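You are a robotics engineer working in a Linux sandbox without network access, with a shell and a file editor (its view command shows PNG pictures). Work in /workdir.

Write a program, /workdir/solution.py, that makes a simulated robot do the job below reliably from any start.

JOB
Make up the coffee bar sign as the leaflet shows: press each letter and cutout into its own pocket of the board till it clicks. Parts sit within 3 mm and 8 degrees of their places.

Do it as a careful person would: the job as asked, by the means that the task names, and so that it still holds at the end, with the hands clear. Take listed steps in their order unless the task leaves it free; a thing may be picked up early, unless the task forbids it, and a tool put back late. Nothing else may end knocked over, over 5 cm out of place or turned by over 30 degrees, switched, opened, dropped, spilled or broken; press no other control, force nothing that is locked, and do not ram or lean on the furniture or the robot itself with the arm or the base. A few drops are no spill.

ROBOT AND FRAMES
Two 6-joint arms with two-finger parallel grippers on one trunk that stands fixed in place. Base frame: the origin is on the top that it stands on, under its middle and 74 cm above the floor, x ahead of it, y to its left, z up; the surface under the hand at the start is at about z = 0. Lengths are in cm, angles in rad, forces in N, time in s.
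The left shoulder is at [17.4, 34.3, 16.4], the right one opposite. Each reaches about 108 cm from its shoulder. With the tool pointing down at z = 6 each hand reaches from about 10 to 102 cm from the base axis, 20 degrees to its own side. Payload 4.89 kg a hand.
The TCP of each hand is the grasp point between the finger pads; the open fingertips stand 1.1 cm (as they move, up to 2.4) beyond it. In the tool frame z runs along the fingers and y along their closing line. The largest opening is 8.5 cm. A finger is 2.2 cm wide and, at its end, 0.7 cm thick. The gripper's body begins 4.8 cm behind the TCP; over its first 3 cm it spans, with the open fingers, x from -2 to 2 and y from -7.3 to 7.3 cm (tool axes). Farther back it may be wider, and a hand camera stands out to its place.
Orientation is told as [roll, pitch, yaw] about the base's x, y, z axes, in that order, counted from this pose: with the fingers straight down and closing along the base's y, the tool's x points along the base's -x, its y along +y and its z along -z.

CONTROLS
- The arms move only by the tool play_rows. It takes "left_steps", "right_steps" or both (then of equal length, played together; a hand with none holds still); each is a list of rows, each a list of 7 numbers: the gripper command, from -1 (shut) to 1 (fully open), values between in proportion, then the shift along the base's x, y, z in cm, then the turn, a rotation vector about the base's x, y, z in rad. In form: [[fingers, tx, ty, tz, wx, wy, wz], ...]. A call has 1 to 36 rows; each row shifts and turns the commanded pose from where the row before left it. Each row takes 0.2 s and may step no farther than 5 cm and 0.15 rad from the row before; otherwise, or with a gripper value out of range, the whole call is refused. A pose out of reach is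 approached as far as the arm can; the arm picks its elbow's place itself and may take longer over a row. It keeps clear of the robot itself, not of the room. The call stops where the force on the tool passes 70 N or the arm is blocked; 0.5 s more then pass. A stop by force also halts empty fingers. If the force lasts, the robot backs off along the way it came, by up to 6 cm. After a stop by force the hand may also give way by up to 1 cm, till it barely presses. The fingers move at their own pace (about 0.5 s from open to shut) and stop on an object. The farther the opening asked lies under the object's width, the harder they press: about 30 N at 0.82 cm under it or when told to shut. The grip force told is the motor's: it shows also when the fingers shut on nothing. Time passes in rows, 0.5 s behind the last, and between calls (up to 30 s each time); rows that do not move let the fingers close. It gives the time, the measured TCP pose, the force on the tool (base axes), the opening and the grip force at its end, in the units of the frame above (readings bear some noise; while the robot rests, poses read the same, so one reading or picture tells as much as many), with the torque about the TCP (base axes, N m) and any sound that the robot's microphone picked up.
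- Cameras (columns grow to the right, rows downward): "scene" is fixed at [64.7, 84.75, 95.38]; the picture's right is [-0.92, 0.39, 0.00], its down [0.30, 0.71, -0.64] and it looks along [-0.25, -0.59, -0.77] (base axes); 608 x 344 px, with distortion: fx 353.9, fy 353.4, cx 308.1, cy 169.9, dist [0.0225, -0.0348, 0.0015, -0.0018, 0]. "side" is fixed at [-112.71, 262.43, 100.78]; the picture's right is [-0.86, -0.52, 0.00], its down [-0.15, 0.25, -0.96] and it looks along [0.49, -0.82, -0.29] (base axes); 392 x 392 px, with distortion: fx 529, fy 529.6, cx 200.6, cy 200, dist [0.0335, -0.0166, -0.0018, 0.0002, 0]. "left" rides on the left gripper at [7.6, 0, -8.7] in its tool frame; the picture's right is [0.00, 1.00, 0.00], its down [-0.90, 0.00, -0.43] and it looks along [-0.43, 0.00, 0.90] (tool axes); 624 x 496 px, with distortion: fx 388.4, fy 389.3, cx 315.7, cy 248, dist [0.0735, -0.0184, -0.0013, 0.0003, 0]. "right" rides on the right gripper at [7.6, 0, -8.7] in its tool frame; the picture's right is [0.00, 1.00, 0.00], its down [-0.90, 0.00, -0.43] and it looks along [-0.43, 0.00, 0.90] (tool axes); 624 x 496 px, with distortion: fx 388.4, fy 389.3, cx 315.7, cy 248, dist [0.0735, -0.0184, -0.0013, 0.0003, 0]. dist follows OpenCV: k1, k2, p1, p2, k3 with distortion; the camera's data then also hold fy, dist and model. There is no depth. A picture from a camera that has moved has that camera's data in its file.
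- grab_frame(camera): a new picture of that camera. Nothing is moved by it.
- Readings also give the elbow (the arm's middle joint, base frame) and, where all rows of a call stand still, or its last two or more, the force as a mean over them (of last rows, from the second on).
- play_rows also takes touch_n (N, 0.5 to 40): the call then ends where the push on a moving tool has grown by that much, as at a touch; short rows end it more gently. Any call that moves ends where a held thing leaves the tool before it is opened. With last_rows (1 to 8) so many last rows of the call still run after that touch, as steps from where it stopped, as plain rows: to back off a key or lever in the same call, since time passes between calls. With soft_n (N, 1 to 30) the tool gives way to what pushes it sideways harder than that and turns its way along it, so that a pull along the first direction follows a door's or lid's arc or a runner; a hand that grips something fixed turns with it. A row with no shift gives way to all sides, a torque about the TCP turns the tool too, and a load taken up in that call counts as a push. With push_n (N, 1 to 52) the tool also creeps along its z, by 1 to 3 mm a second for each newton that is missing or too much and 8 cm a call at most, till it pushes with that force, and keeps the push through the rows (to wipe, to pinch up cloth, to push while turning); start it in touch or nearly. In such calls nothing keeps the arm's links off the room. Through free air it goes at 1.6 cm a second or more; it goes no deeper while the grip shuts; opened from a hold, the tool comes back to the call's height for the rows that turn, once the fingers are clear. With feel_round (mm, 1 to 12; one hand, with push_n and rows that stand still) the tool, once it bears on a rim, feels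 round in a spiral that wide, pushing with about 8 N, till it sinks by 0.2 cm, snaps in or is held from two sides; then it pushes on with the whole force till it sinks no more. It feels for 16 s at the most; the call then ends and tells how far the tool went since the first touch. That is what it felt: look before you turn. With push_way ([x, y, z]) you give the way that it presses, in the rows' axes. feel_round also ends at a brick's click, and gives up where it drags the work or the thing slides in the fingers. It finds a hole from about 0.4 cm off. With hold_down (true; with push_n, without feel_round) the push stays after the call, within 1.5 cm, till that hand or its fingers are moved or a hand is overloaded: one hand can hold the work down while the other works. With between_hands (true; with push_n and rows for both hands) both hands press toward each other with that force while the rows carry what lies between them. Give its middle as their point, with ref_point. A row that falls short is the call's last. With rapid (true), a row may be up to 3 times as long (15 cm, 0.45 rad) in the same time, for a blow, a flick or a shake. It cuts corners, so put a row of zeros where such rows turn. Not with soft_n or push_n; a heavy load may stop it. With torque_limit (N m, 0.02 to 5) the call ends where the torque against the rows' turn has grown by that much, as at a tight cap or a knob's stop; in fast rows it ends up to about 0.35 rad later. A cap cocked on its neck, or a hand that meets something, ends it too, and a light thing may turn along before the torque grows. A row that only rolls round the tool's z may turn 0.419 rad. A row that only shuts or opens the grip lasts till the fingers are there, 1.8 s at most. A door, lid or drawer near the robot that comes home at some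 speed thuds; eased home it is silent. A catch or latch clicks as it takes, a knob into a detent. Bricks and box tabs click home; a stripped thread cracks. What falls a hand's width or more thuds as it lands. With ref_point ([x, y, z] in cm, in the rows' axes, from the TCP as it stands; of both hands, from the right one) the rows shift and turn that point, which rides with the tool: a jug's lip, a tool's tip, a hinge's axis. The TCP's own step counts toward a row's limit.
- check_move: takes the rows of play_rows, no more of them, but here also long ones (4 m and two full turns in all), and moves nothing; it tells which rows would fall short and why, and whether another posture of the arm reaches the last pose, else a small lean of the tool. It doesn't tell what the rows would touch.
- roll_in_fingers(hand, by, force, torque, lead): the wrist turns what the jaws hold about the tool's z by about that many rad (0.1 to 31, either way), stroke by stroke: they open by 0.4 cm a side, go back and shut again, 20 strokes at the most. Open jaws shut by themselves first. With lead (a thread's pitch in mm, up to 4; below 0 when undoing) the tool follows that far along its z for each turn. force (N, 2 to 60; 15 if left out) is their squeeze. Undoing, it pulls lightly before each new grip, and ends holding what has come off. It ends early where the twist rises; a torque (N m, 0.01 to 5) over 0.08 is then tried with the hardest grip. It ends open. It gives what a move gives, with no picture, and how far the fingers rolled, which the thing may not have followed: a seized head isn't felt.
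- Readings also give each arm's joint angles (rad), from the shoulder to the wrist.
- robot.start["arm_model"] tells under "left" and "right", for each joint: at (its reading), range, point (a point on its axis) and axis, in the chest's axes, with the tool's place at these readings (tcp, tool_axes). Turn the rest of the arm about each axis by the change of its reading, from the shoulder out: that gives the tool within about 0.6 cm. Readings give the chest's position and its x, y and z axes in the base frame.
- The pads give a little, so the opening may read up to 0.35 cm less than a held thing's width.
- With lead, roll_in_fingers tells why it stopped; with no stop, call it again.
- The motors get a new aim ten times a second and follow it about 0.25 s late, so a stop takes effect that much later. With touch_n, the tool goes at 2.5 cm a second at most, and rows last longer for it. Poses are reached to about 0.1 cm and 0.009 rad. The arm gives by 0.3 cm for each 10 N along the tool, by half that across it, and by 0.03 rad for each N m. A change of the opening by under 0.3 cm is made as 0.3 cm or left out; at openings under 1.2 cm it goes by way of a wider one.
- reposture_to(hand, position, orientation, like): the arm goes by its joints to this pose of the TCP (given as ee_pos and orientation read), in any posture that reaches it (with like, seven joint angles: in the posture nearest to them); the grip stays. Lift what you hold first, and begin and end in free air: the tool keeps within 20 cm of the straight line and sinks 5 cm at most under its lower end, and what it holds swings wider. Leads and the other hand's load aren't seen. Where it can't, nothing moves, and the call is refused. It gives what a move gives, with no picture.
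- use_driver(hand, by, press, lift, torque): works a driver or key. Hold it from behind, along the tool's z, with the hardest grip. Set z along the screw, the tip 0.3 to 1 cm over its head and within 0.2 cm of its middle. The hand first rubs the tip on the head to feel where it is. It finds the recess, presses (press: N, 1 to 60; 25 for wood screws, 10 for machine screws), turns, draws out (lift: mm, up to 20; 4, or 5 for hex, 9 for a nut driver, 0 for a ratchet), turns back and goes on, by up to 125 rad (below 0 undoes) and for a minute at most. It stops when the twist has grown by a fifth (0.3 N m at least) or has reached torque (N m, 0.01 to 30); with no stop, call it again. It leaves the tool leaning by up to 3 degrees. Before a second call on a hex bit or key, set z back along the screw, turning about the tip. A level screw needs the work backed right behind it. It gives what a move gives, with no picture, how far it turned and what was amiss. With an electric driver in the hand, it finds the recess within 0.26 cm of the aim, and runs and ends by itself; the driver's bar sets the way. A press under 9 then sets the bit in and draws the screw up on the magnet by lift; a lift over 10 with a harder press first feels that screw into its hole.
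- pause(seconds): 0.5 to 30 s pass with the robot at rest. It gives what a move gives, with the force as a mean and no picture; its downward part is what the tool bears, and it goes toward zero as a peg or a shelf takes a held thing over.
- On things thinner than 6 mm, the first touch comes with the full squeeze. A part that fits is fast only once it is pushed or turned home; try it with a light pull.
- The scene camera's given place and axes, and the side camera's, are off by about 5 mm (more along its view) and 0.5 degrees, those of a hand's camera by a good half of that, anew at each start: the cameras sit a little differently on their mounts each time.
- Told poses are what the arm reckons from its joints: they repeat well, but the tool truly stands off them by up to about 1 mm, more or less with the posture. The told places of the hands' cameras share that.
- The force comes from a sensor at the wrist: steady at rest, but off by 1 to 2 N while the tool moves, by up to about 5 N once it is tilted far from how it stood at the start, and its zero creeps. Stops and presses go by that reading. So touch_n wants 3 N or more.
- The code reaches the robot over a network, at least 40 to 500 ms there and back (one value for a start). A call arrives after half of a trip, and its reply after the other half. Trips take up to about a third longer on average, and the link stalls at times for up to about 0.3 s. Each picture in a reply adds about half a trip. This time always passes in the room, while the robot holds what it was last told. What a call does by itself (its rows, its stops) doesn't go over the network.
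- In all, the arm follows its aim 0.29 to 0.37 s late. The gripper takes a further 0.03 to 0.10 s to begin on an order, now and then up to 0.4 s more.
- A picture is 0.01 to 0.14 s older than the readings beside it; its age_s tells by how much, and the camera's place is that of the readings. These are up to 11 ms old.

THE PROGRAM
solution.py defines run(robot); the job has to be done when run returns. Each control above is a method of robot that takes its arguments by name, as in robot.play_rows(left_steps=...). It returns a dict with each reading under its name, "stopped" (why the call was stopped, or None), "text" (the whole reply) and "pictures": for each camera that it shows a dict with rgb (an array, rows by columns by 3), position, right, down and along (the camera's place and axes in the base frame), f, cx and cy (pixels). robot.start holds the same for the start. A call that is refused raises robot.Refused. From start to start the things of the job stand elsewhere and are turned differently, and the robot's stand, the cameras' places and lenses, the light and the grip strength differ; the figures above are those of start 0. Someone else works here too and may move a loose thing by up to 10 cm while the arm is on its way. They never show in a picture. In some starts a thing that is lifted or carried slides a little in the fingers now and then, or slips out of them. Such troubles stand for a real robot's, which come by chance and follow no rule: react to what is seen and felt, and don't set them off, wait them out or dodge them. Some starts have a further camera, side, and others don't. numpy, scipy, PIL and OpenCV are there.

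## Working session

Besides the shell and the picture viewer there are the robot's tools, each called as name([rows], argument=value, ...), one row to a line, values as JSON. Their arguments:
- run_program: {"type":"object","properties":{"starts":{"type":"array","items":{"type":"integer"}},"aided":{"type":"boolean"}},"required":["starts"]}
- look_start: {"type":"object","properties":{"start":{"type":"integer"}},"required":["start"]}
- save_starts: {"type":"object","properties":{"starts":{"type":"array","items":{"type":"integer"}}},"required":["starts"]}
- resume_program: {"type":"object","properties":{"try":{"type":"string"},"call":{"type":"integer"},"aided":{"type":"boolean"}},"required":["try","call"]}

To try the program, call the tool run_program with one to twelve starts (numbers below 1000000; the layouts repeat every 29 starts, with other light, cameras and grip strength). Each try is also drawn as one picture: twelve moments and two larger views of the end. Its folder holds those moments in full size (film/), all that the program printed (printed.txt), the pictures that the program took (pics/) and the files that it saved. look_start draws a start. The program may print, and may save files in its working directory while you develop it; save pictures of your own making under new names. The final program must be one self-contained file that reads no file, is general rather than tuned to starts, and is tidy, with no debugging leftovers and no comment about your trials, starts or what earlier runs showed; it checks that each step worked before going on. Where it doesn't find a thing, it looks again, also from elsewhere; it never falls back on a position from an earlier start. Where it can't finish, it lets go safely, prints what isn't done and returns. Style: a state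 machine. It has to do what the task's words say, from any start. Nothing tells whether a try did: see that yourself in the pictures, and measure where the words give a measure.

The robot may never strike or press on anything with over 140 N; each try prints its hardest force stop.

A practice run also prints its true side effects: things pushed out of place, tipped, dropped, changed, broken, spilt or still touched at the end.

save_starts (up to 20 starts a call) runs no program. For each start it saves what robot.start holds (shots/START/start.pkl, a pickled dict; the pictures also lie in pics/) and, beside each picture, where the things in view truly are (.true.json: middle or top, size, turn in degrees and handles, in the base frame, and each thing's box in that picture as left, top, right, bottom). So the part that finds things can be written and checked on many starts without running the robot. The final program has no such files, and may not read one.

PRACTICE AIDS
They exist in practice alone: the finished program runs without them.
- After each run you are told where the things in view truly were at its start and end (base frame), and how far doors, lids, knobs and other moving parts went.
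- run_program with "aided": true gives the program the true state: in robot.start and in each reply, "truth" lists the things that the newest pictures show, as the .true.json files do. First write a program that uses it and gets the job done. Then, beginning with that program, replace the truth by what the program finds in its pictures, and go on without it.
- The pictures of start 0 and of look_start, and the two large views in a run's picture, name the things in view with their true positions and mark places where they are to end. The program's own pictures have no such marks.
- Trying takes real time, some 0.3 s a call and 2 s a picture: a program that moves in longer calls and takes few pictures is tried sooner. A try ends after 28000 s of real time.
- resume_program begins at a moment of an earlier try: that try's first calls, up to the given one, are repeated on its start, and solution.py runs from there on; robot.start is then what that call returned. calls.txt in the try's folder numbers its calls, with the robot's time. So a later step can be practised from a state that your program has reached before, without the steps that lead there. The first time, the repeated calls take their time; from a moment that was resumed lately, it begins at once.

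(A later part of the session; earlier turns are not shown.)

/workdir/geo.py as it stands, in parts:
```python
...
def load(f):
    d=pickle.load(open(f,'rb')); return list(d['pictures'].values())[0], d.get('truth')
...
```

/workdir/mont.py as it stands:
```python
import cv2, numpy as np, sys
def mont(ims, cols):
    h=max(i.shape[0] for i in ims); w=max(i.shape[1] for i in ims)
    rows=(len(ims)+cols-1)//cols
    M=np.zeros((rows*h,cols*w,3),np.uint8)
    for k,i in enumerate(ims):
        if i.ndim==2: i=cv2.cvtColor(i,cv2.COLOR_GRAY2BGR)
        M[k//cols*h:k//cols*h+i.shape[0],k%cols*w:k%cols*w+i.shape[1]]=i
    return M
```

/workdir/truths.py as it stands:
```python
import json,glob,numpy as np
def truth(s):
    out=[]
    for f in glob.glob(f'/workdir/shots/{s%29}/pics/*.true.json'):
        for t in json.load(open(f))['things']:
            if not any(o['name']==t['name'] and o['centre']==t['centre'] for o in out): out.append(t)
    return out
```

View /workdir/start0/pics/000_scene.png

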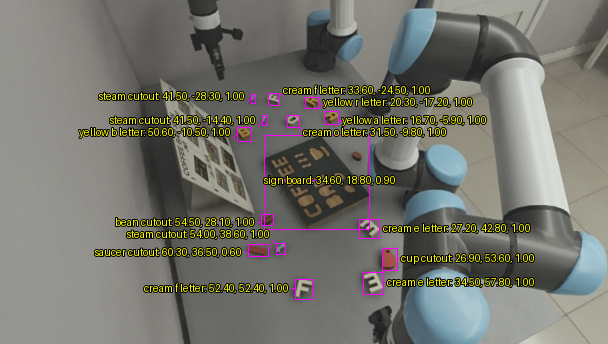

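```bash
cd /workdir; cat > lay.py <<'E'
import numpy as np, cv2
from truths import truth
from mont import mont
ims=[]
k=2.2
def px(x,y): return (int((90-y)*k),int((90-x)*k))
for s in range(29):
    im=np.full((int(110*k),int(180*k),3),255,np.uint8)
    for b in (42,-42):
        cv2.circle(im,px(6,b),int(7.5*k),(150,150,150),-1); cv2.circle(im,px(6,b),int(21*k),(200,200,200),1)
    cv2.circle(im,px(0,0),int(5*k),(150,150,150),-1)
    for t in truth(s):
        c=t['centre']
        if 'board' in t['name']:
            a=np.radians(t['yaw']); R=np.array([[np.cos(a),-np.sin(a)],[np.sin(a),np.cos(a)]])
            P=np.array([[-15.5,-11.5],[15.5,-11.5],[15.5,11.5],[-15.5,11.5]])@R.T+c[:2]
            cv2.polylines(im,[np.array([px(*p) for p in P])],True,(0,100,0),1)
            cv2.line(im,px(*P[2]),px(*P[3]),(0,0,255),2)
        else:
            col=(0,0,255) if 'saucer' in t['name'] else (255,0,0)
            cv2.circle(im,px(*c[:2]),int(2.5*k),col,1)
    cv2.putText(im,str(s),(5,20),0,.7,(0,0,0),2)
    cv2.rectangle(im,(0,0),(im.shape[1]-1,im.shape[0]-1),(0,0,0))
    ims.append(im)
cv2.imwrite('v/lay.png',mont(ims,5))
E
python lay.py; python -c "
from truths import truth
for t in truth(3): print(t)
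" | head -20; ls runs/*/pics | head -80
```

```text
{'name': 'sign board', 'centre': [36.0, 0.0, 0.9], 'size': [31.0, 23.0, 1.8], 'yaw': -90.0, 'tilt': 0, 'foot_top_z': [0.0, 1.8], 'box': [148, 177, 236, 242]}
{'name': 'cream c letter', 'centre': [10.4, 28.9, 1.0], 'size': [3.6, 4.8, 1.9], 'yaw': -94.0, 'tilt': 0, 'foot_top_z': [0.0, 1.9], 'box': [101, 277, 114, 291]}
{'name': 'cream o letter', 'centre': [36.1, -26.3, 1.0], 'size': [3.6, 4.8, 1.9], 'yaw': 112.0, 'tilt': 0, 'foot_top_z': [0.0, 1.9], 'box': [258, 199, 271, 214]}
{'name': 'cream f letter', 'centre': [23.1, -30.5, 1.0], 'size': [3.6, 4.8, 1.9], 'yaw': -159.0, 'tilt': 0, 'foot_top_z': [0.0, 1.9], 'box': [270, 235, 287, 246]}
{'name': 'cream f letter', 'centre': [45.4, 40.4, 1.0], 'size': [3.6, 4.8, 1.9], 'yaw': 59.0, 'tilt': 0, 'foot_top_z': [0.0, 1.9], 'box': [73, 181, 90, 195]}
{'name': 'cream e letter', 'centre': [21.6, 43.8, 1.0], 'size': [3.6, 4.8, 1.9], 'yaw': 20.0, 'tilt': 0, 'foot_top_z': [0.0, 1.9], 'box': [58, 244, 76, 259]}
{'name': 'cream e letter', 'centre': [13.3, 4.9, 1.0], 'size': [3.6, 4.8, 1.9], 'yaw': -51.0, 'tilt': 0, 'foot_top_z': [0.0, 1.9], 'box': [170, 264, 187, 282]}
{'name': 'yellow b letter', 'centre': [45.5, -25.8, 1.0], 'size': [3.6, 4.8, 1.9], 'yaw': -68.0, 'tilt': 0, 'foot_top_z': [0.0, 1.9], 'box': [253, 175, 267, 190]}
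{'name': 'yellow a letter', 'centre': [17.0, -22.4, 1.0], 'size': [3.6, 4.8, 1.9], 'yaw': 28.0, 'tilt': 0, 'foot_top_z': [0.0, 1.9], 'box': [249, 253, 266, 268]}
{'name': 'yellow r letter', 'centre': [57.0, -30.5, 1.0], 'size': [3.6, 4.8, 1.9], 'yaw': 7.0, 'tilt': 0, 'foot_top_z': [0.0, 1.9], 'box': [263, 147, 278, 159]}
{'name': 'cup cutout', 'centre': [36.2, 48.5, 1.0], 'size': [5.8, 3.8, 1.9], 'yaw': 51.0, 'tilt': 0, 'foot_top_z': [0.0, 1.9], 'box': [48, 205, 65, 220]}
{'name': 'saucer cutout', 'centre': [6.9, 16.4, 0.6], 'size': [5.6, 1.2, 1.9], 'yaw': 35.0, 'tilt': 90, 'foot_top_z': [0.0, 1.2], 'box': [137, 285, 151, 302]}
{'name': 'steam cutout', 'centre': [25.6, -22.3, 1.0], 'size': [1.6, 3.6, 1.9], 'yaw': 157.0, 'tilt': 0, 'foot_top_z': [0.0, 1.9], 'box': [249, 233, 260, 239]}
{'name': 'steam cutout', 'centre': [31.2, -38.5, 1.0], 'size': [1.6, 3.6, 1.9], 'yaw': 139.0, 'tilt': 0, 'foot_top_z': [0.0, 1.9], 'box': [294, 215, 303, 224]}
{'name': 'steam cutout', 'centre': [34.2, 38.2, 1.0], 'size': [1.6, 3.6, 1.9], 'yaw': -47.0, 'tilt': 0, 'foot_top_z': [0.0, 1.9], 'box': [81, 211, 90, 220]}
{'name': 'bean cutout', 'centre': [41.5, 19.9, 1.0], 'size': [3.4, 2.8, 1.9], 'yaw': 101.0, 'tilt': 0, 'foot_top_z': [0.0, 1.9], 'box': [132, 191, 141, 200]}
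runs/003_start3/pics:
000_left.json
000_left.png
000_right.json
000_right.png
000_scene.json
000_scene.png
000_side.json
000_side.png
004_right.json
004_right.png
006_right.json
006_right.png
008_right.json
008_right.png
011_right.json
011_right.png
013_right.json
013_right.png
015_right.json
015_right.png
018_right.json
018_right.png
020_right.json
020_right.png
022_right.json
022_right.png
025_right.json
025_right.png
027_right.json
027_right.png
029_right.json
029_right.png
031_right.json
031_right.png
034_right.json
034_right.png
036_right.json
036_right.png
038_right.json
038_right.png

runs/004_start21/pics:
000_left.json
000_left.png
000_right.json
000_right.png
000_scene.json
000_scene.png
000_side.json
000_side.png
006_left.json
006_left.png
008_left.json
008_left.png
013_right.json
013_right.png
015_right.json
015_right.png
020_right.json
020_right.png
022_right.json
022_right.png
027_left.json
027_left.png
029_left.json
029_left.png
034_left.json
034_left.png
036_left.json
036_left.png
041_left.json
041_left.png
043_left.json
043_left.png
048_right.json
048_right.png
050_right.json
050_right.png
055_right.json
```

View /workdir/v/lay.png

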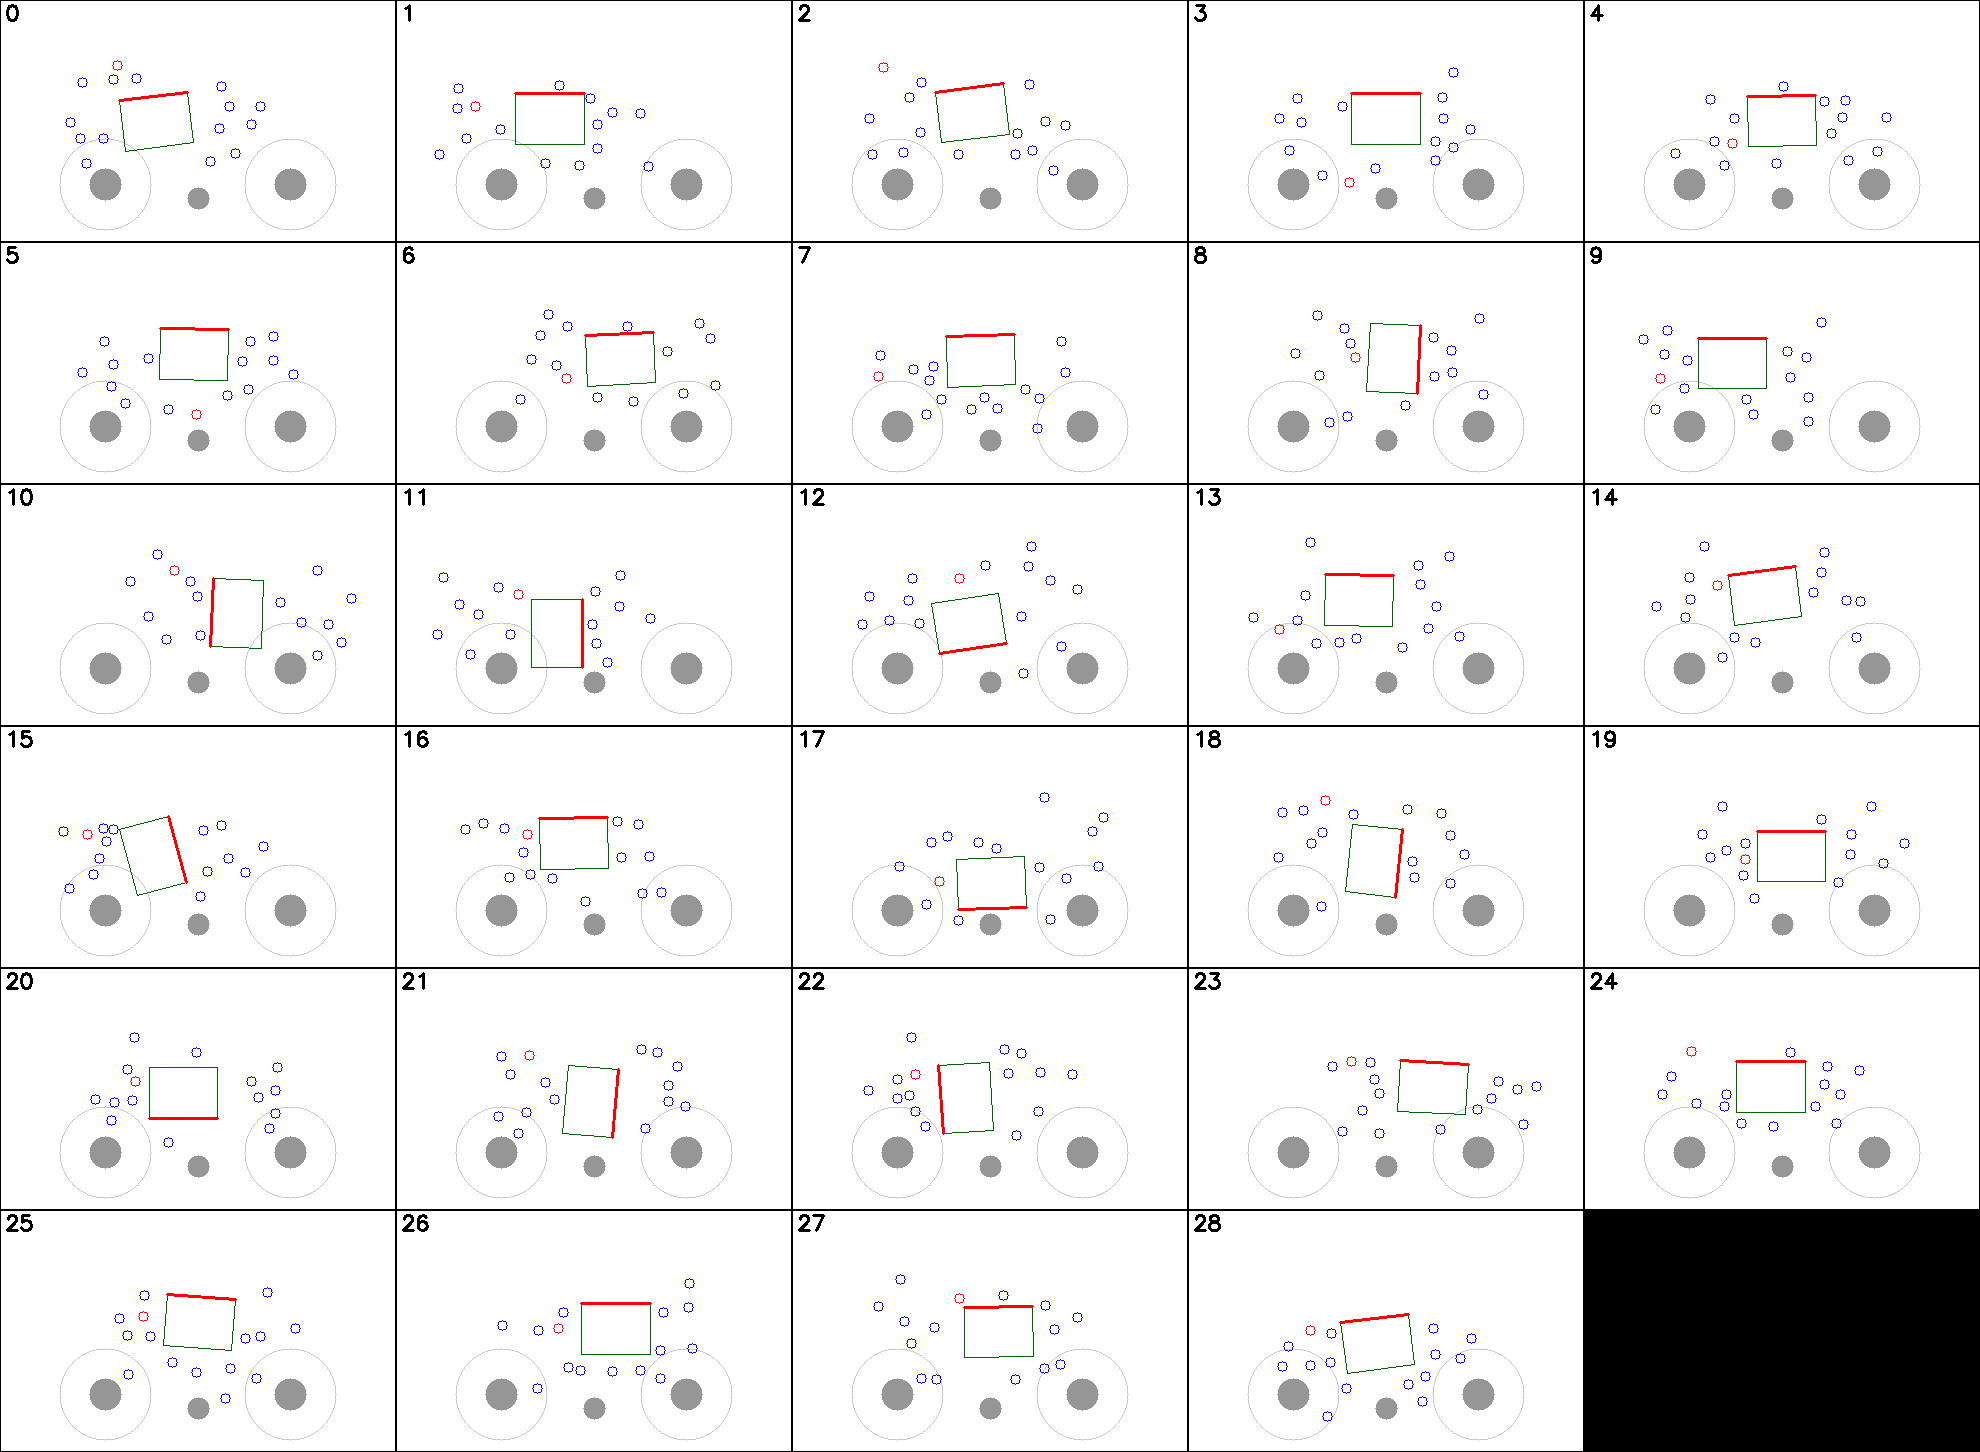

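```bash
cd /workdir; python - <<'E'
import cv2,glob,numpy as np
from mont import mont
fs=sorted(glob.glob('runs/006_start3/*.pkl')); print([f.split('/')[-1] for f in fs])
from geo import *
ims=[load(f)[0]['rgb'][...,::-1] for f in fs[:9]]
cv2.imwrite('v/a.png',mont(ims,3))
fs=sorted(glob.glob('runs/003_start3/*.pkl'))
ims=[load(f)[0]['rgb'][...,::-1] for f in fs[:9]]
cv2.imwrite('v/b.png',mont(ims,3))
import pickle
d=pickle.load(open('shots/3/start.pkl','rb'))
print(d.keys())
print(d['arm_model'])
for s in range(0,69):
    d=pickle.load(open(f'shots/{s}/start.pkl','rb'))
    print(s,d['left_ee_pos'],d['right_ee_pos'],np.round(d['left_orientation'],1),np.round(d['right_orientation'],1),d['chest position'] if 'chest position' in d else '')
E
```

```text
['done_009.pkl', 'done_016.pkl', 'done_023.pkl', 'held_004.pkl', 'held_005.pkl', 'held_011.pkl', 'held_012.pkl', 'held_018.pkl', 'held_019.pkl', 'hover_006.pkl', 'hover_007.pkl', 'hover_013.pkl', 'hover_014.pkl', 'hover_020.pkl', 'hover_021.pkl', 'in_008.pkl', 'in_015.pkl', 'in_022.pkl', 'look_001.pkl', 'look_002.pkl', 'look_003.pkl', 'look_010.pkl', 'look_017.pkl']
dict_keys(['stopped', 'text', 'time_s', 'left_ee_pos', 'left_orientation', 'left_force', 'left_ft_torque', 'left_opening', 'left_grasp_force', 'left_joint angles', 'left_elbow', 'right_ee_pos', 'right_orientation', 'right_force', 'right_ft_torque', 'right_opening', 'right_grasp_force', 'right_joint angles', 'right_elbow', 'chest position', 'chest axes', 'pictures', 'arm_model'])
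{'left': {'at': [0.30962, 0.14678, 0.0, 1.41581, 1.56277, 1.57132, 0.31032], 'range': [[-2.96706, 2.96706], [-1.65806, 1.95477], [0.0, 0.0], [0.03491, 2.86234], [-1.15192, 4.76475], [-2.96706, 2.96706], [-3.05433, 3.05433]], 'point': [[6.0, 42.0, 0.0], [1.79, 28.86, 0.0], [1.79, 28.86, 0.0], [11.71, 39.44, 42.05], [49.04, 27.49, 42.37], [45.17, 15.4, 42.37], [54.7, 12.36, 32.37]], 'axis': [[0.0, 0.0, -1.0], [0.3047, 0.9524, 0.0], [0.0, 0.0, 0.0], [0.3047, 0.9524, 0.0], [-0.3047, -0.9524, 0.0], [0.9524, -0.3047, 0.0001], [-0.0003, -0.0005, 1.0]], 'slides': [False, False, False, False, False, False, False], 'tcp': [54.71, 12.36, 18.16], 'tool_axes': [[-1.0, -0.0006, -0.0003], [-0.0006, 1.0, 0.0005], [0.0003, 0.0005, -1.0]]}, 'right': {'at': [-0.32289, -0.22044, 0.0, 1.80467, 1.58476, 1.5708, -0.32306], 'range': [[-2.96706, 2.96706], [-1.65806, 1.95477], [0.0, 0.0], [0.03491, 2.86234], [-1.15192, 4.76475], [-2.96706, 2.96706], [-3.05433, 3.05433]], 'point': [[6.0, -42.0, 0.0], [10.38, -28.91, 0.0], [10.38, -28.91, 0.0], [-2.59, -38.39, 41.48], [34.58, -50.83, 40.95], [38.61, -38.78, 40.95], [48.1, -41.96, 30.95]], 'axis': [[0.0, 0.0, 1.0], [0.3174, 0.9483, 0.0], [0.0, 0.0, 0.0], [0.3174, 0.9483, 0.0], [-0.3174, -0.9483, 0.0], [-0.9483, 0.3174, -0.0005], [0.0005, -0.0002, -1.0]], 'slides': [False, False, False, False, False, False, False], 'tcp': [48.11, -41.96, 16.75], 'tool_axes': [[-1.0, -0.0002, -0.0005], [-0.0002, 1.0, -0.0002], [0.0005, -0.0002, -1.0]]}}
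0 [47.62, 79.69, 30.91] [54.27, -14.34, 27.94] [0. 0. 0.] [ 0. -0. -0.] [-0.02, -0.01, 16.41]
1 [38.03, 83.74, 25.97] [54.61, -12.97, 30.61] [0. 0. 0.] [ 0. -0. -0.] [-0.0, 0.02, 16.42]
2 [50.04, 35.73, 30.41] [60.72, -21.44, 24.07] [-0.  0.  0.] [0. 0. 0.] [0.02, 0.01, 16.4]
3 [54.69, 12.35, 34.54] [48.12, -41.98, 33.16] [0. 0. 0.] [0. 0. 0.] [0.01, -0.02, 16.39]
4 [56.09, -1.54, 30.83] [44.8, -57.22, 31.35] [ 0.  0. -0.] [-0.  0.  0.] [-0.0, 0.0, 16.39]
5 [56.63, 24.36, 25.5] [57.51, -22.62, 26.52] [-0.  0. -0.] [ 0.  0. -0.] [0.0, -0.0, 16.4]
6 [56.12, -0.26, 30.47] [46.47, -42.72, 28.77] [0. 0. 0.] [0. 0. 0.] [-0.0, 0.0, 16.39]
7 [55.46, 34.86, 34.74] [53.3, -17.51, 30.46] [0. 0. 0.] [ 0.  0. -0.] [0.0, -0.01, 16.4]
8 [61.54, 12.11, 25.71] [52.8, -41.21, 24.39] [0. 0. 0.] [0. 0. 0.] [-0.01, 0.01, 16.38]
9 [17.78, 81.93, 26.76] [47.37, 3.13, 25.59] [0. 0. 0.] [ 0. -0.  0.] [-0.0, -0.0, 16.41]
10 [56.05, -2.91, 30.35] [29.76, -77.16, 24.28] [0. 0. 0.] [0. 0. 0.] [0.01, -0.01, 16.39]
11 [39.16, 45.89, 28.14] [47.45, 0.63, 29.22] [ 0. -0.  0.] [0. 0. 0.] [0.0, -0.0, 16.41]
12 [63.25, 39.38, 31.42] [66.58, -18.93, 25.3] [ 0.  0. -0.] [ 0.  0. -0.] [0.03, 0.01, 16.38]
13 [64.58, 32.13, 31.94] [63.36, -32.16, 31.13] [0. 0. 0.] [-0.  0. -0.] [-0.01, 0.01, 16.4]
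14 [46.43, 31.43, 32.69] [54.22, -14.2, 24.86] [-0.  0. -0.] [0. 0. 0.] [-0.01, -0.0, 16.4]
15 [18.67, 78.32, 30.83] [56.11, -1.02, 31.63] [0. 0. 0.] [0. 0. 0.] [-0.02, -0.0, 16.4]
16 [49.68, 43.18, 34.38] [47.47, 0.6, 29.74] [ 0. -0. -0.] [0. 0. 0.] [0.01, 0.01, 16.39]
17 [62.0, 4.6, 29.54] [55.15, -59.05, 30.23] [-0. -0.  0.] [-0. -0. -0.] [0.02, -0.02, 16.4]
18 [51.35, 22.54, 28.35] [61.69, -26.33, 28.04] [ 0. -0. -0.] [ 0.  0. -0.] [-0.0, 0.0, 16.43]
19 [56.0, 3.47, 26.58] [49.45, -35.08, 25.5] [0. 0. 0.] [0. 0. 0.] [0.01, -0.01, 16.4]
20 [59.39, 29.21, 27.69] [59.69, -25.42, 27.09] [ 0.  0. -0.] [0. 0. 0.] [-0.0, 0.0, 16.4]
21 [53.34, 17.39, 27.27] [61.8, -40.11, 34.74] [0. 0. 0.] [-0.  0. -0.] [0.0, -0.0, 16.38]
22 [60.69, 37.63, 30.54] [46.77, -8.08, 34.86] [0. 0. 0.] [0. 0. 0.] [-0.0, -0.0, 16.38]
23 [38.66, -3.49, 34.72] [15.3, -79.49, 27.62] [0. 0. 0.] [0. 0. 0.] [0.01, 0.0, 16.41]
24 [53.6, 16.62, 28.75] [53.65, -27.34, 31.82] [ 0. -0.  0.] [0. 0. 0.] [-0.01, 0.01, 16.41]
25 [59.64, 24.25, 29.6] [62.28, -39.67, 31.88] [0. 0. 0.] [-0. -0.  0.] [0.01, 0.01, 16.41]
26 [47.41, 1.52, 29.51] [49.71, -54.1, 30.88] [ 0.  0. -0.] [ 0. -0.  0.] [-0.01, 0.0, 16.4]
27 [58.13, 25.29, 33.25] [53.32, -17.44, 32.22] [0. 0. 0.] [ 0.  0. -0.] [0.01, -0.01, 16.4]
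28 [67.17, 25.22, 24.98] [52.59, -19.4, 26.04] [0. 0. 0.] [0. 0. 0.] [-0.01, -0.0, 16.39]
29 [34.73, 86.23, 27.91] [55.84, -5.63, 33.39] [0. 0. 0.] [ 0.  0. -0.] [0.01, -0.01, 16.4]
30 [54.42, 31.43, 25.56] [53.3, -17.44, 31.55] [-0.  0.  0.] [ 0.  0. -0.] [0.01, -0.03, 16.4]
31 [59.99, 37.79, 34.36] [54.54, -13.26, 26.45] [ 0.  0. -0.] [ 0.  0. -0.] [-0.01, 0.0, 16.41]
32 [56.02, 3.07, 25.11] [62.01, -41.17, 34.28] [0. 0. 0.] [ 0. -0.  0.] [0.0, -0.0, 16.39]
33 [47.21, -4.89, 30.05] [41.37, -48.71, 26.34] [0. 0. 0.] [ 0.  0. -0.] [0.01, -0.0, 16.41]
34 [61.72, 32.53, 34.77] [64.38, -22.04, 27.71] [-0.  0.  0.] [ 0.  0. -0.] [-0.01, 0.02, 16.39]
35 [47.48, 0.84, 27.5] [44.46, -51.37, 27.92] [-0.  0.  0.] [0. 0. 0.] [-0.0, -0.03, 16.4]
36 [59.63, 37.15, 27.94] [54.89, -11.59, 34.18] [0. 0. 0.] [-0.  0.  0.] [0.01, -0.0, 16.41]
37 [64.94, 20.26, 28.6] [52.95, -35.22, 28.78] [0. 0. 0.] [ 0. -0.  0.] [0.0, -0.02, 16.41]
38 [17.15, 81.15, 33.01] [47.27, 4.43, 26.6] [0. 0. 0.] [ 0. -0.  0.] [-0.01, -0.01, 16.42]
39 [55.92, -4.48, 30.38] [30.53, -77.78, 27.71] [0. 0. 0.] [0. 0. 0.] [0.0, -0.0, 16.4]
40 [20.67, 92.84, 25.65] [46.84, 7.56, 24.25] [0. 0. 0.] [0. 0. 0.] [0.01, 0.02, 16.39]
41 [60.28, 36.79, 25.85] [55.32, -9.29, 33.33] [0. 0. 0.] [ 0.  0. -0.] [0.02, -0.01, 16.39]
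42 [69.42, 32.04, 25.62] [62.68, -33.79, 31.73] [ 0. -0.  0.] [0. 0. 0.] [0.0, -0.01, 16.41]
43 [64.0, 45.5, 31.38] [54.48, -13.42, 28.45] [0. 0. 0.] [ 0. -0. -0.] [-0.01, -0.01, 16.41]
44 [16.66, 77.33, 29.08] [47.42, 1.41, 32.95] [0. 0. 0.] [0. 0. 0.] [0.0, 0.01, 16.39]
45 [44.32, 40.99, 28.05] [47.47, 0.67, 27.82] [-0.  0.  0.] [ 0. -0.  0.] [-0.01, -0.01, 16.39]
46 [47.49, -0.14, 25.82] [58.28, -54.06, 28.59] [0. 0. 0.] [-0. -0.  0.] [-0.01, 0.02, 16.4]
47 [50.34, 24.79, 31.17] [62.01, -19.82, 29.34] [0. 0. 0.] [-0.  0.  0.] [0.01, 0.01, 16.4]
48 [55.49, 8.24, 33.51] [49.05, -40.44, 30.02] [0. 0. 0.] [ 0. -0.  0.] [-0.01, -0.0, 16.41]
49 [63.01, 30.4, 24.07] [64.58, -36.09, 25.38] [0. 0. 0.] [-0. -0.  0.] [0.01, 0.01, 16.4]
50 [54.95, 11.38, 25.78] [63.72, -38.6, 30.36] [0. 0. 0.] [-0. -0.  0.] [-0.02, -0.01, 16.39]
51 [51.74, 29.99, 25.63] [54.51, -13.37, 31.53] [-0.  0.  0.] [ 0. -0.  0.] [0.02, 0.01, 16.4]
52 [55.4, -9.09, 27.45] [20.74, -91.28, 31.62] [0. 0. 0.] [ 0.  0. -0.] [-0.0, 0.02, 16.39]
53 [49.92, 25.57, 33.77] [64.82, -25.71, 27.95] [0. 0. 0.] [0. 0. 0.] [0.0, -0.02, 16.38]
54 [57.1, 23.34, 34.35] [70.16, -34.62, 24.4] [-0.  0.  0.] [-0.  0.  0.] [0.01, -0.01, 16.41]
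55 [55.79, 6.49, 32.96] [48.0, -44.05, 24.84] [0. 0. 0.] [0. 0. 0.] [-0.0, -0.0, 16.41]
56 [60.65, 25.8, 29.83] [64.47, -22.03, 28.37] [-0.  0.  0.] [0. 0. 0.] [0.01, -0.02, 16.4]
57 [53.78, 16.06, 26.1] [66.51, -35.93, 29.63] [-0.  0.  0.] [-0.  0.  0.] [0.0, 0.02, 16.4]
58 [51.33, 37.77, 32.93] [55.41, -8.77, 26.1] [ 0.  0. -0.] [ 0.  0. -0.] [-0.01, -0.0, 16.4]
59 [37.91, 83.41, 32.39] [63.72, -23.16, 26.42] [0. 0. 0.] [0. 0. 0.] [0.01, -0.0, 16.4]
60 [53.05, 33.97, 32.94] [63.77, -13.32, 25.38] [0. 0. 0.] [0. 0. 0.] [-0.02, -0.01, 16.41]
61 [55.87, 5.3, 32.65] [50.6, -44.31, 31.63] [0. 0. 0.] [0. 0. 0.] [-0.01, 0.0, 16.42]
62 [55.85, -5.38, 31.62] [37.03, -51.35, 34.63] [0. 0. 0.] [-0.  0.  0.] [0.0, 0.02, 16.42]
63 [53.76, 25.22, 32.5] [52.63, -19.49, 32.82] [0. 0. 0.] [ 0.  0. -0.] [-0.0, -0.01, 16.41]
64 [47.5, -0.53, 28.82] [53.82, -54.95, 25.91] [0. 0. 0.] [ 0. -0. -0.] [0.01, 0.01, 16.4]
65 [50.91, 23.59, 25.91] [53.13, -17.93, 29.86] [ 0. -0. -0.] [0. 0. 0.] [0.02, -0.01, 16.4]
66 [63.99, 10.0, 28.44] [62.85, -35.81, 32.65] [-0. -0.  0.] [-0. -0.  0.] [-0.03, -0.02, 16.41]
67 [34.97, 90.1, 33.62] [47.44, 0.39, 34.34] [ 0.  0. -0.] [ 0. -0.  0.] [-0.01, -0.0, 16.41]
68 [46.71, -8.61, 30.17] [31.38, -78.65, 24.11] [0. 0. 0.] [-0.  0.  0.] [-0.0, 0.01, 16.41]
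```

View /workdir/v/a.png

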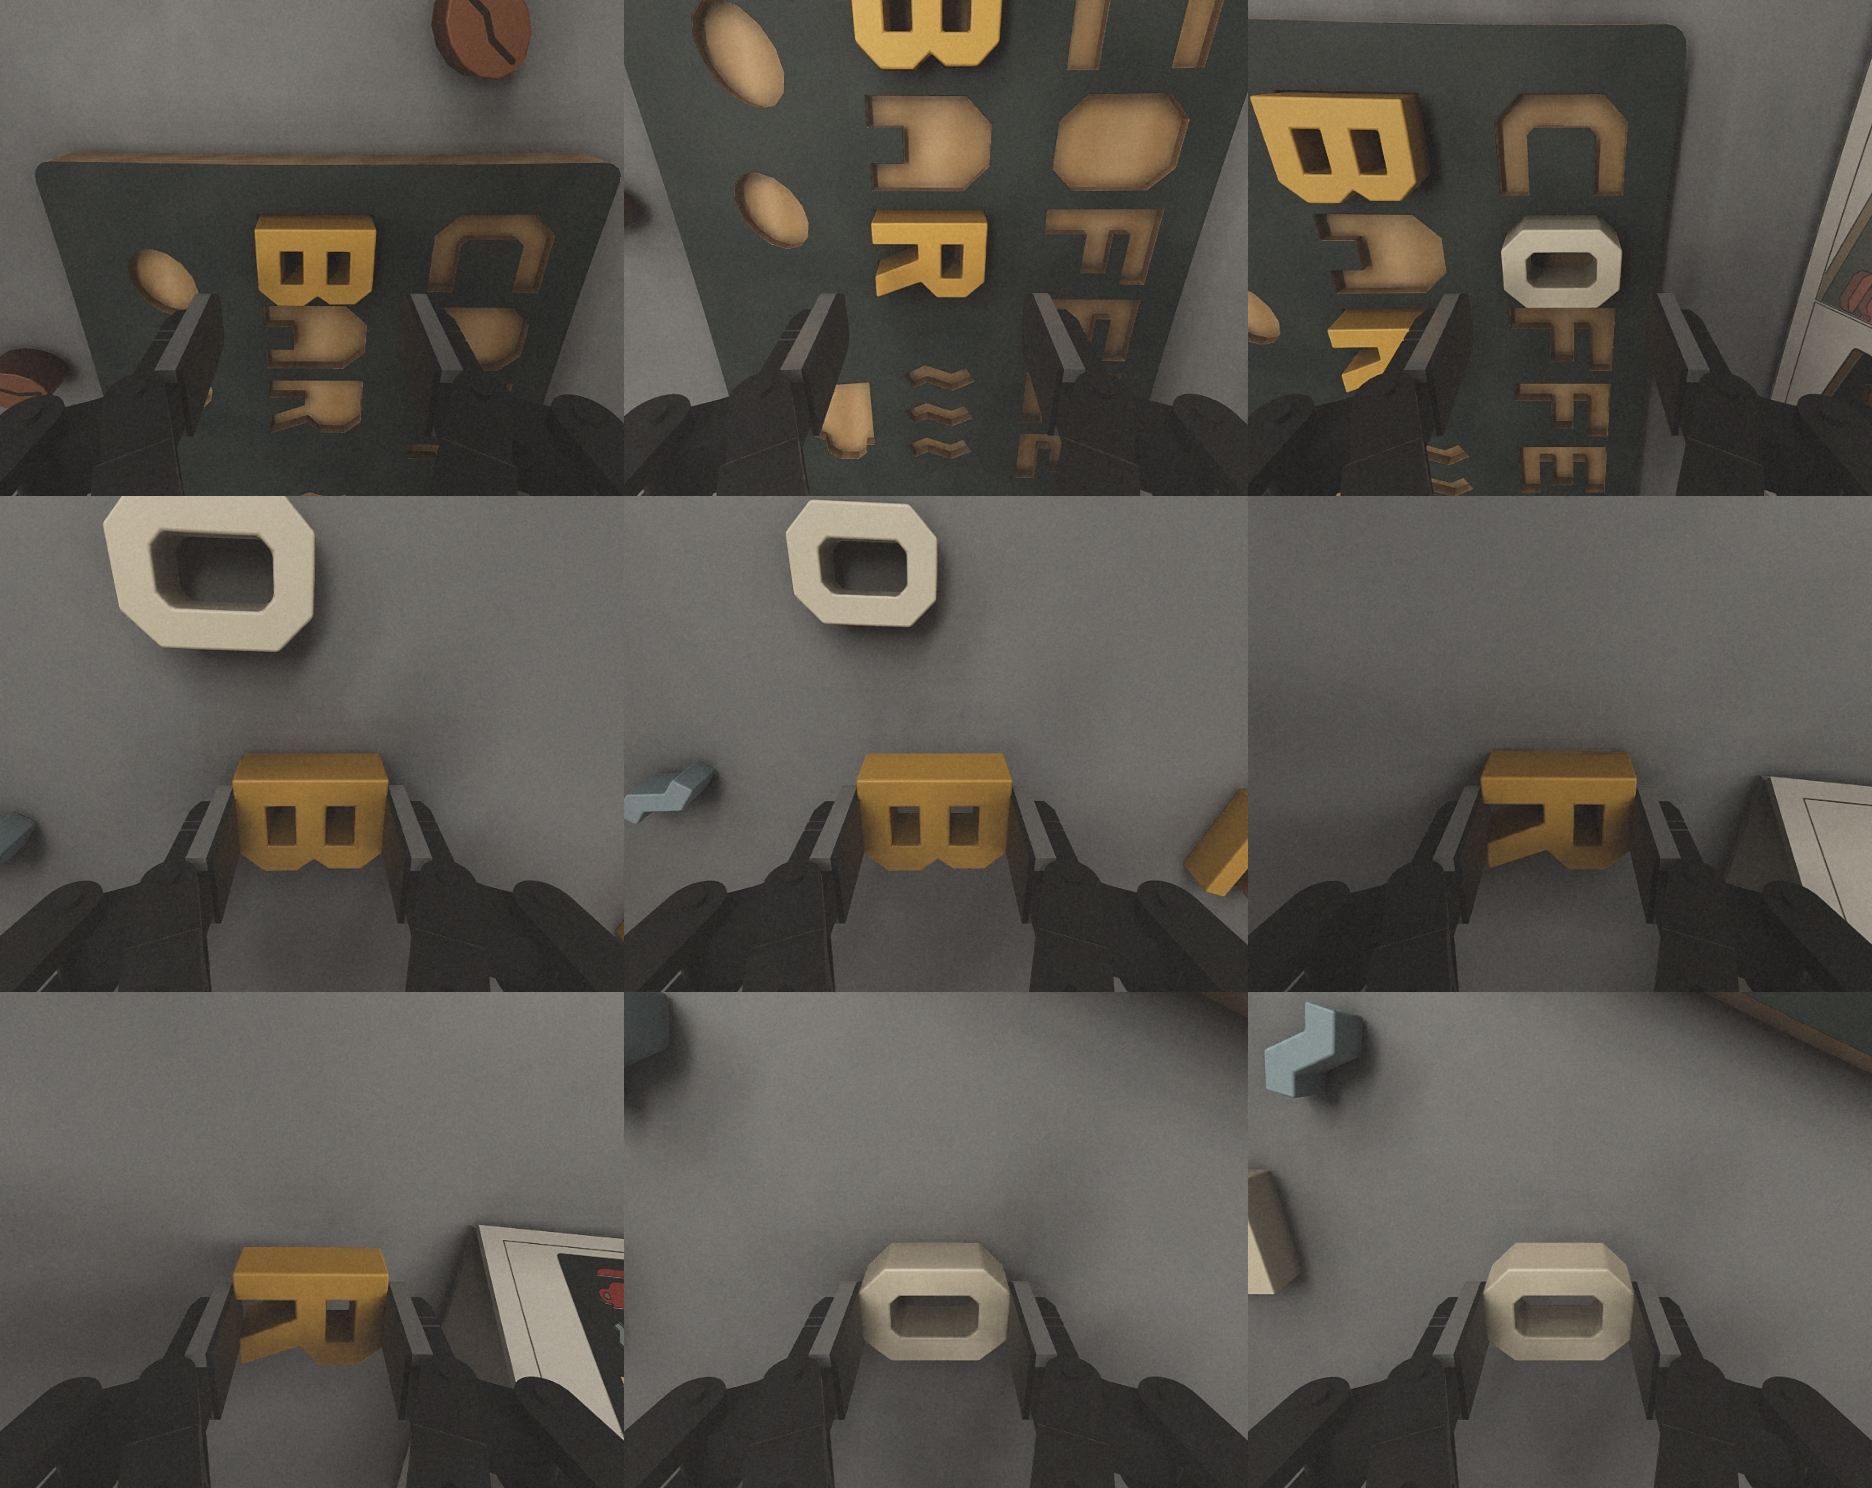

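View /workdir/v/b.png

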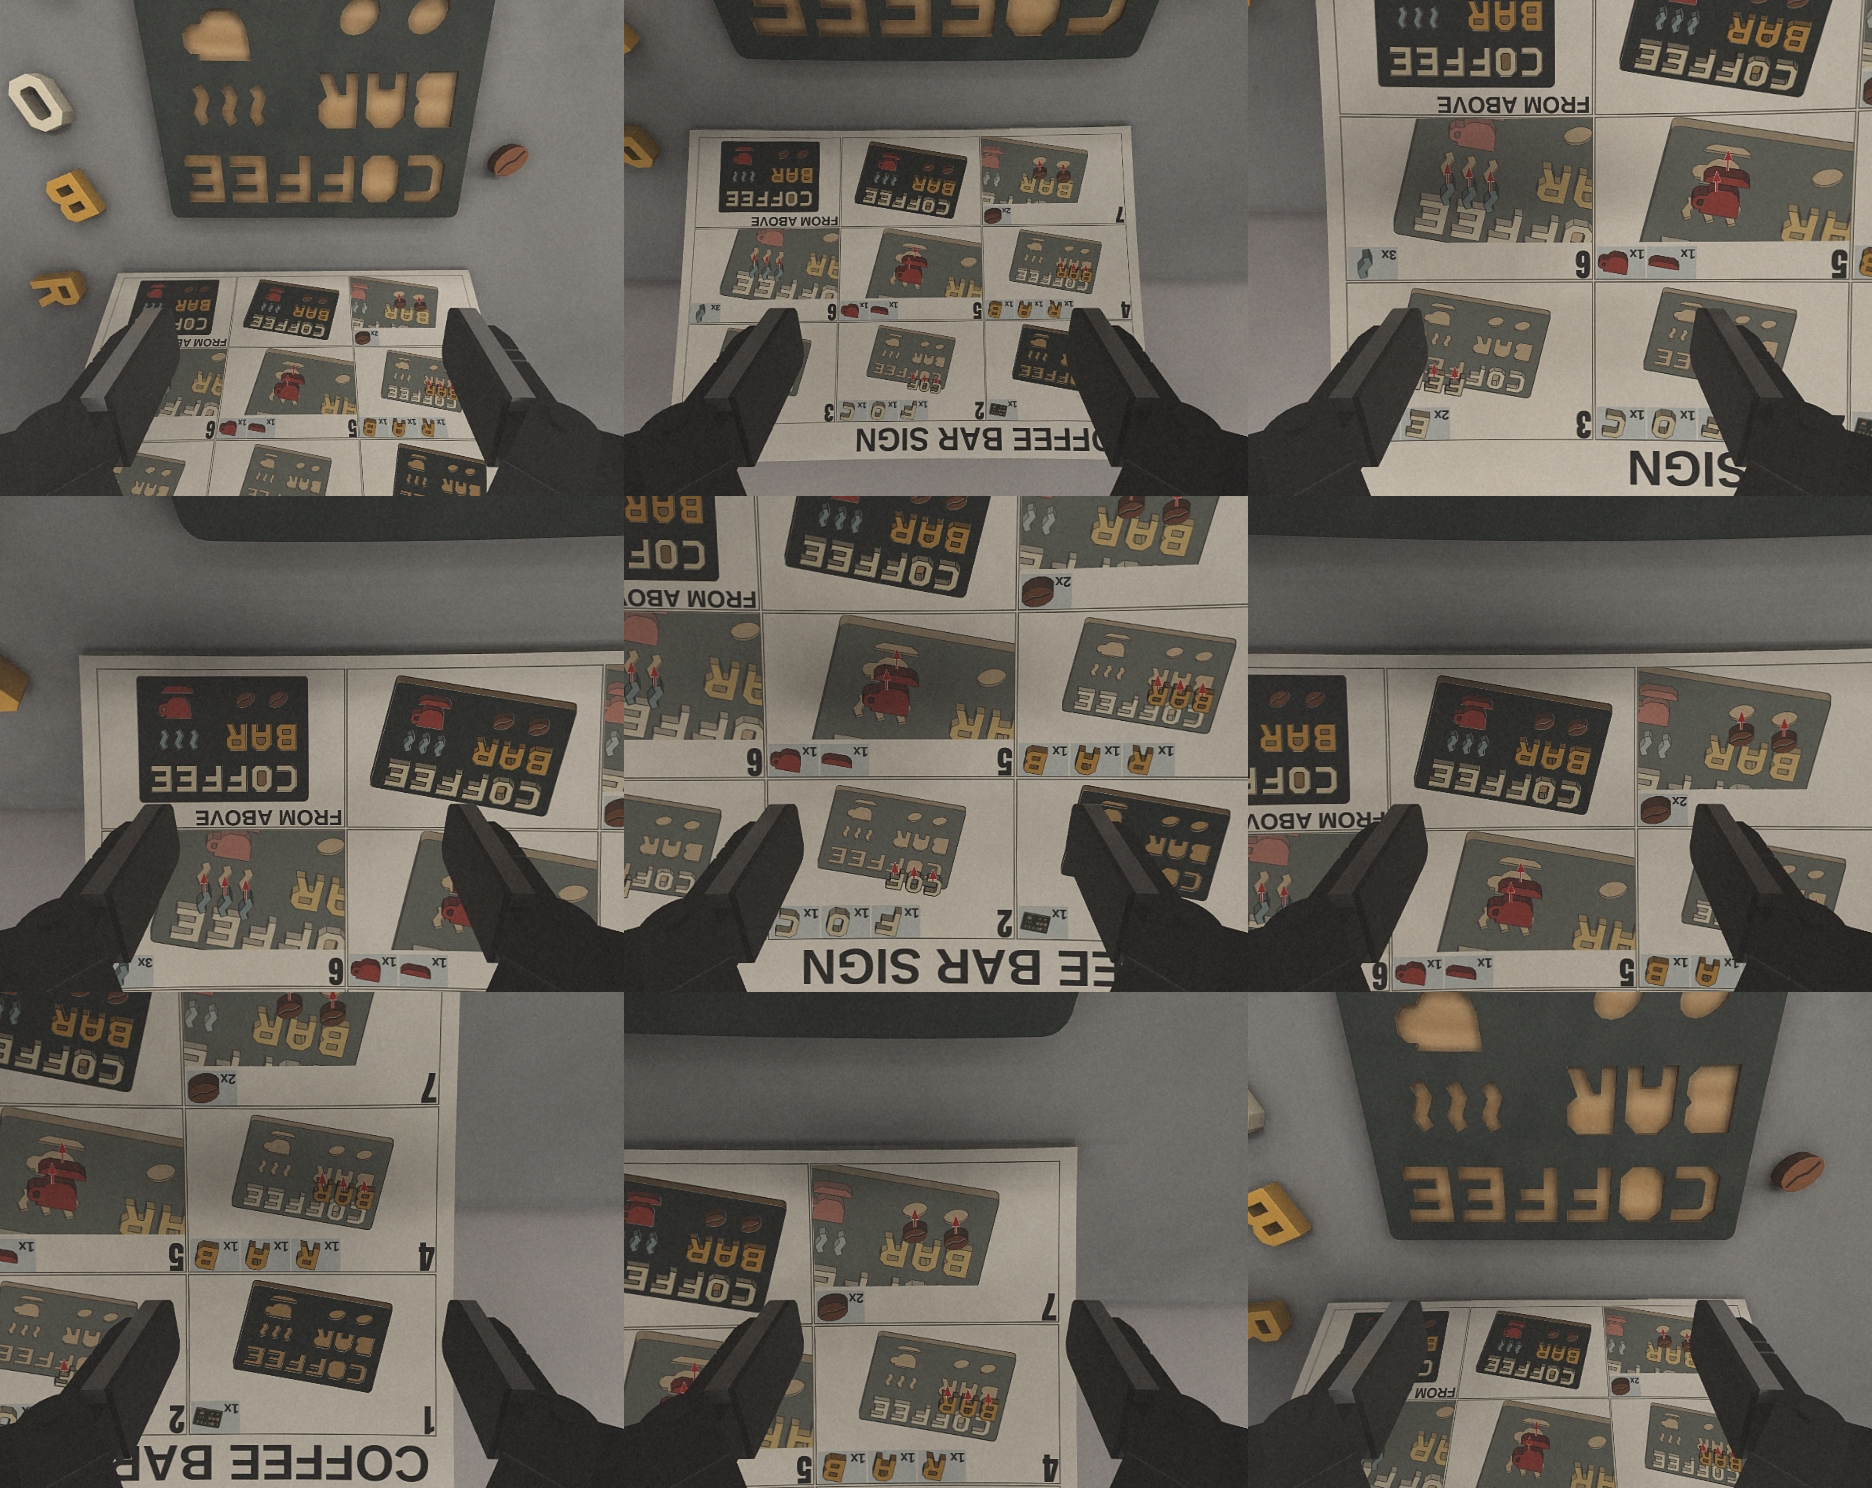

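```bash
cd /workdir; python - <<'E'
import cv2,glob,numpy as np
from mont import mont
from geo import *
fs=sorted(glob.glob('runs/005_start3/*.pkl')); print([f.split('/')[-1] for f in fs])
ims=[]
for f in fs:
    if 'pole' in f or 'grip' in f:
        p=load(f)[0]; im=p['rgb'][...,::-1].copy(); im=cv2.convertScaleAbs(im,alpha=1.6)
        cv2.putText(im,f.split('/')[-1]+str(np.round(p['position'])),(5,20),0,.6,(0,255,255),1)
        ims.append(im)
cv2.imwrite('v/a.png',mont(ims,3))
fs=[f for f in sorted(glob.glob('runs/006_start3/*.pkl')) if 'hover' in f or 'look' in f]
cv2.imwrite('v/b.png',mont([load(f)[0]['rgb'][...,::-1] for f in fs[:9]],3))
E
```

```text
['done_014.pkl', 'fing_001.pkl', 'fing_002.pkl', 'fing_003.pkl', 'fing_004.pkl', 'fing_005.pkl', 'fing_006.pkl', 'grip_018.pkl', 'grip_019.pkl', 'grip_020.pkl', 'held_008.pkl', 'held_009.pkl', 'hover_010.pkl', 'hover_011.pkl', 'in_012.pkl', 'in_013.pkl', 'pole_015.pkl', 'pole_016.pkl', 'pole_017.pkl', 'pre_007.pkl']
```

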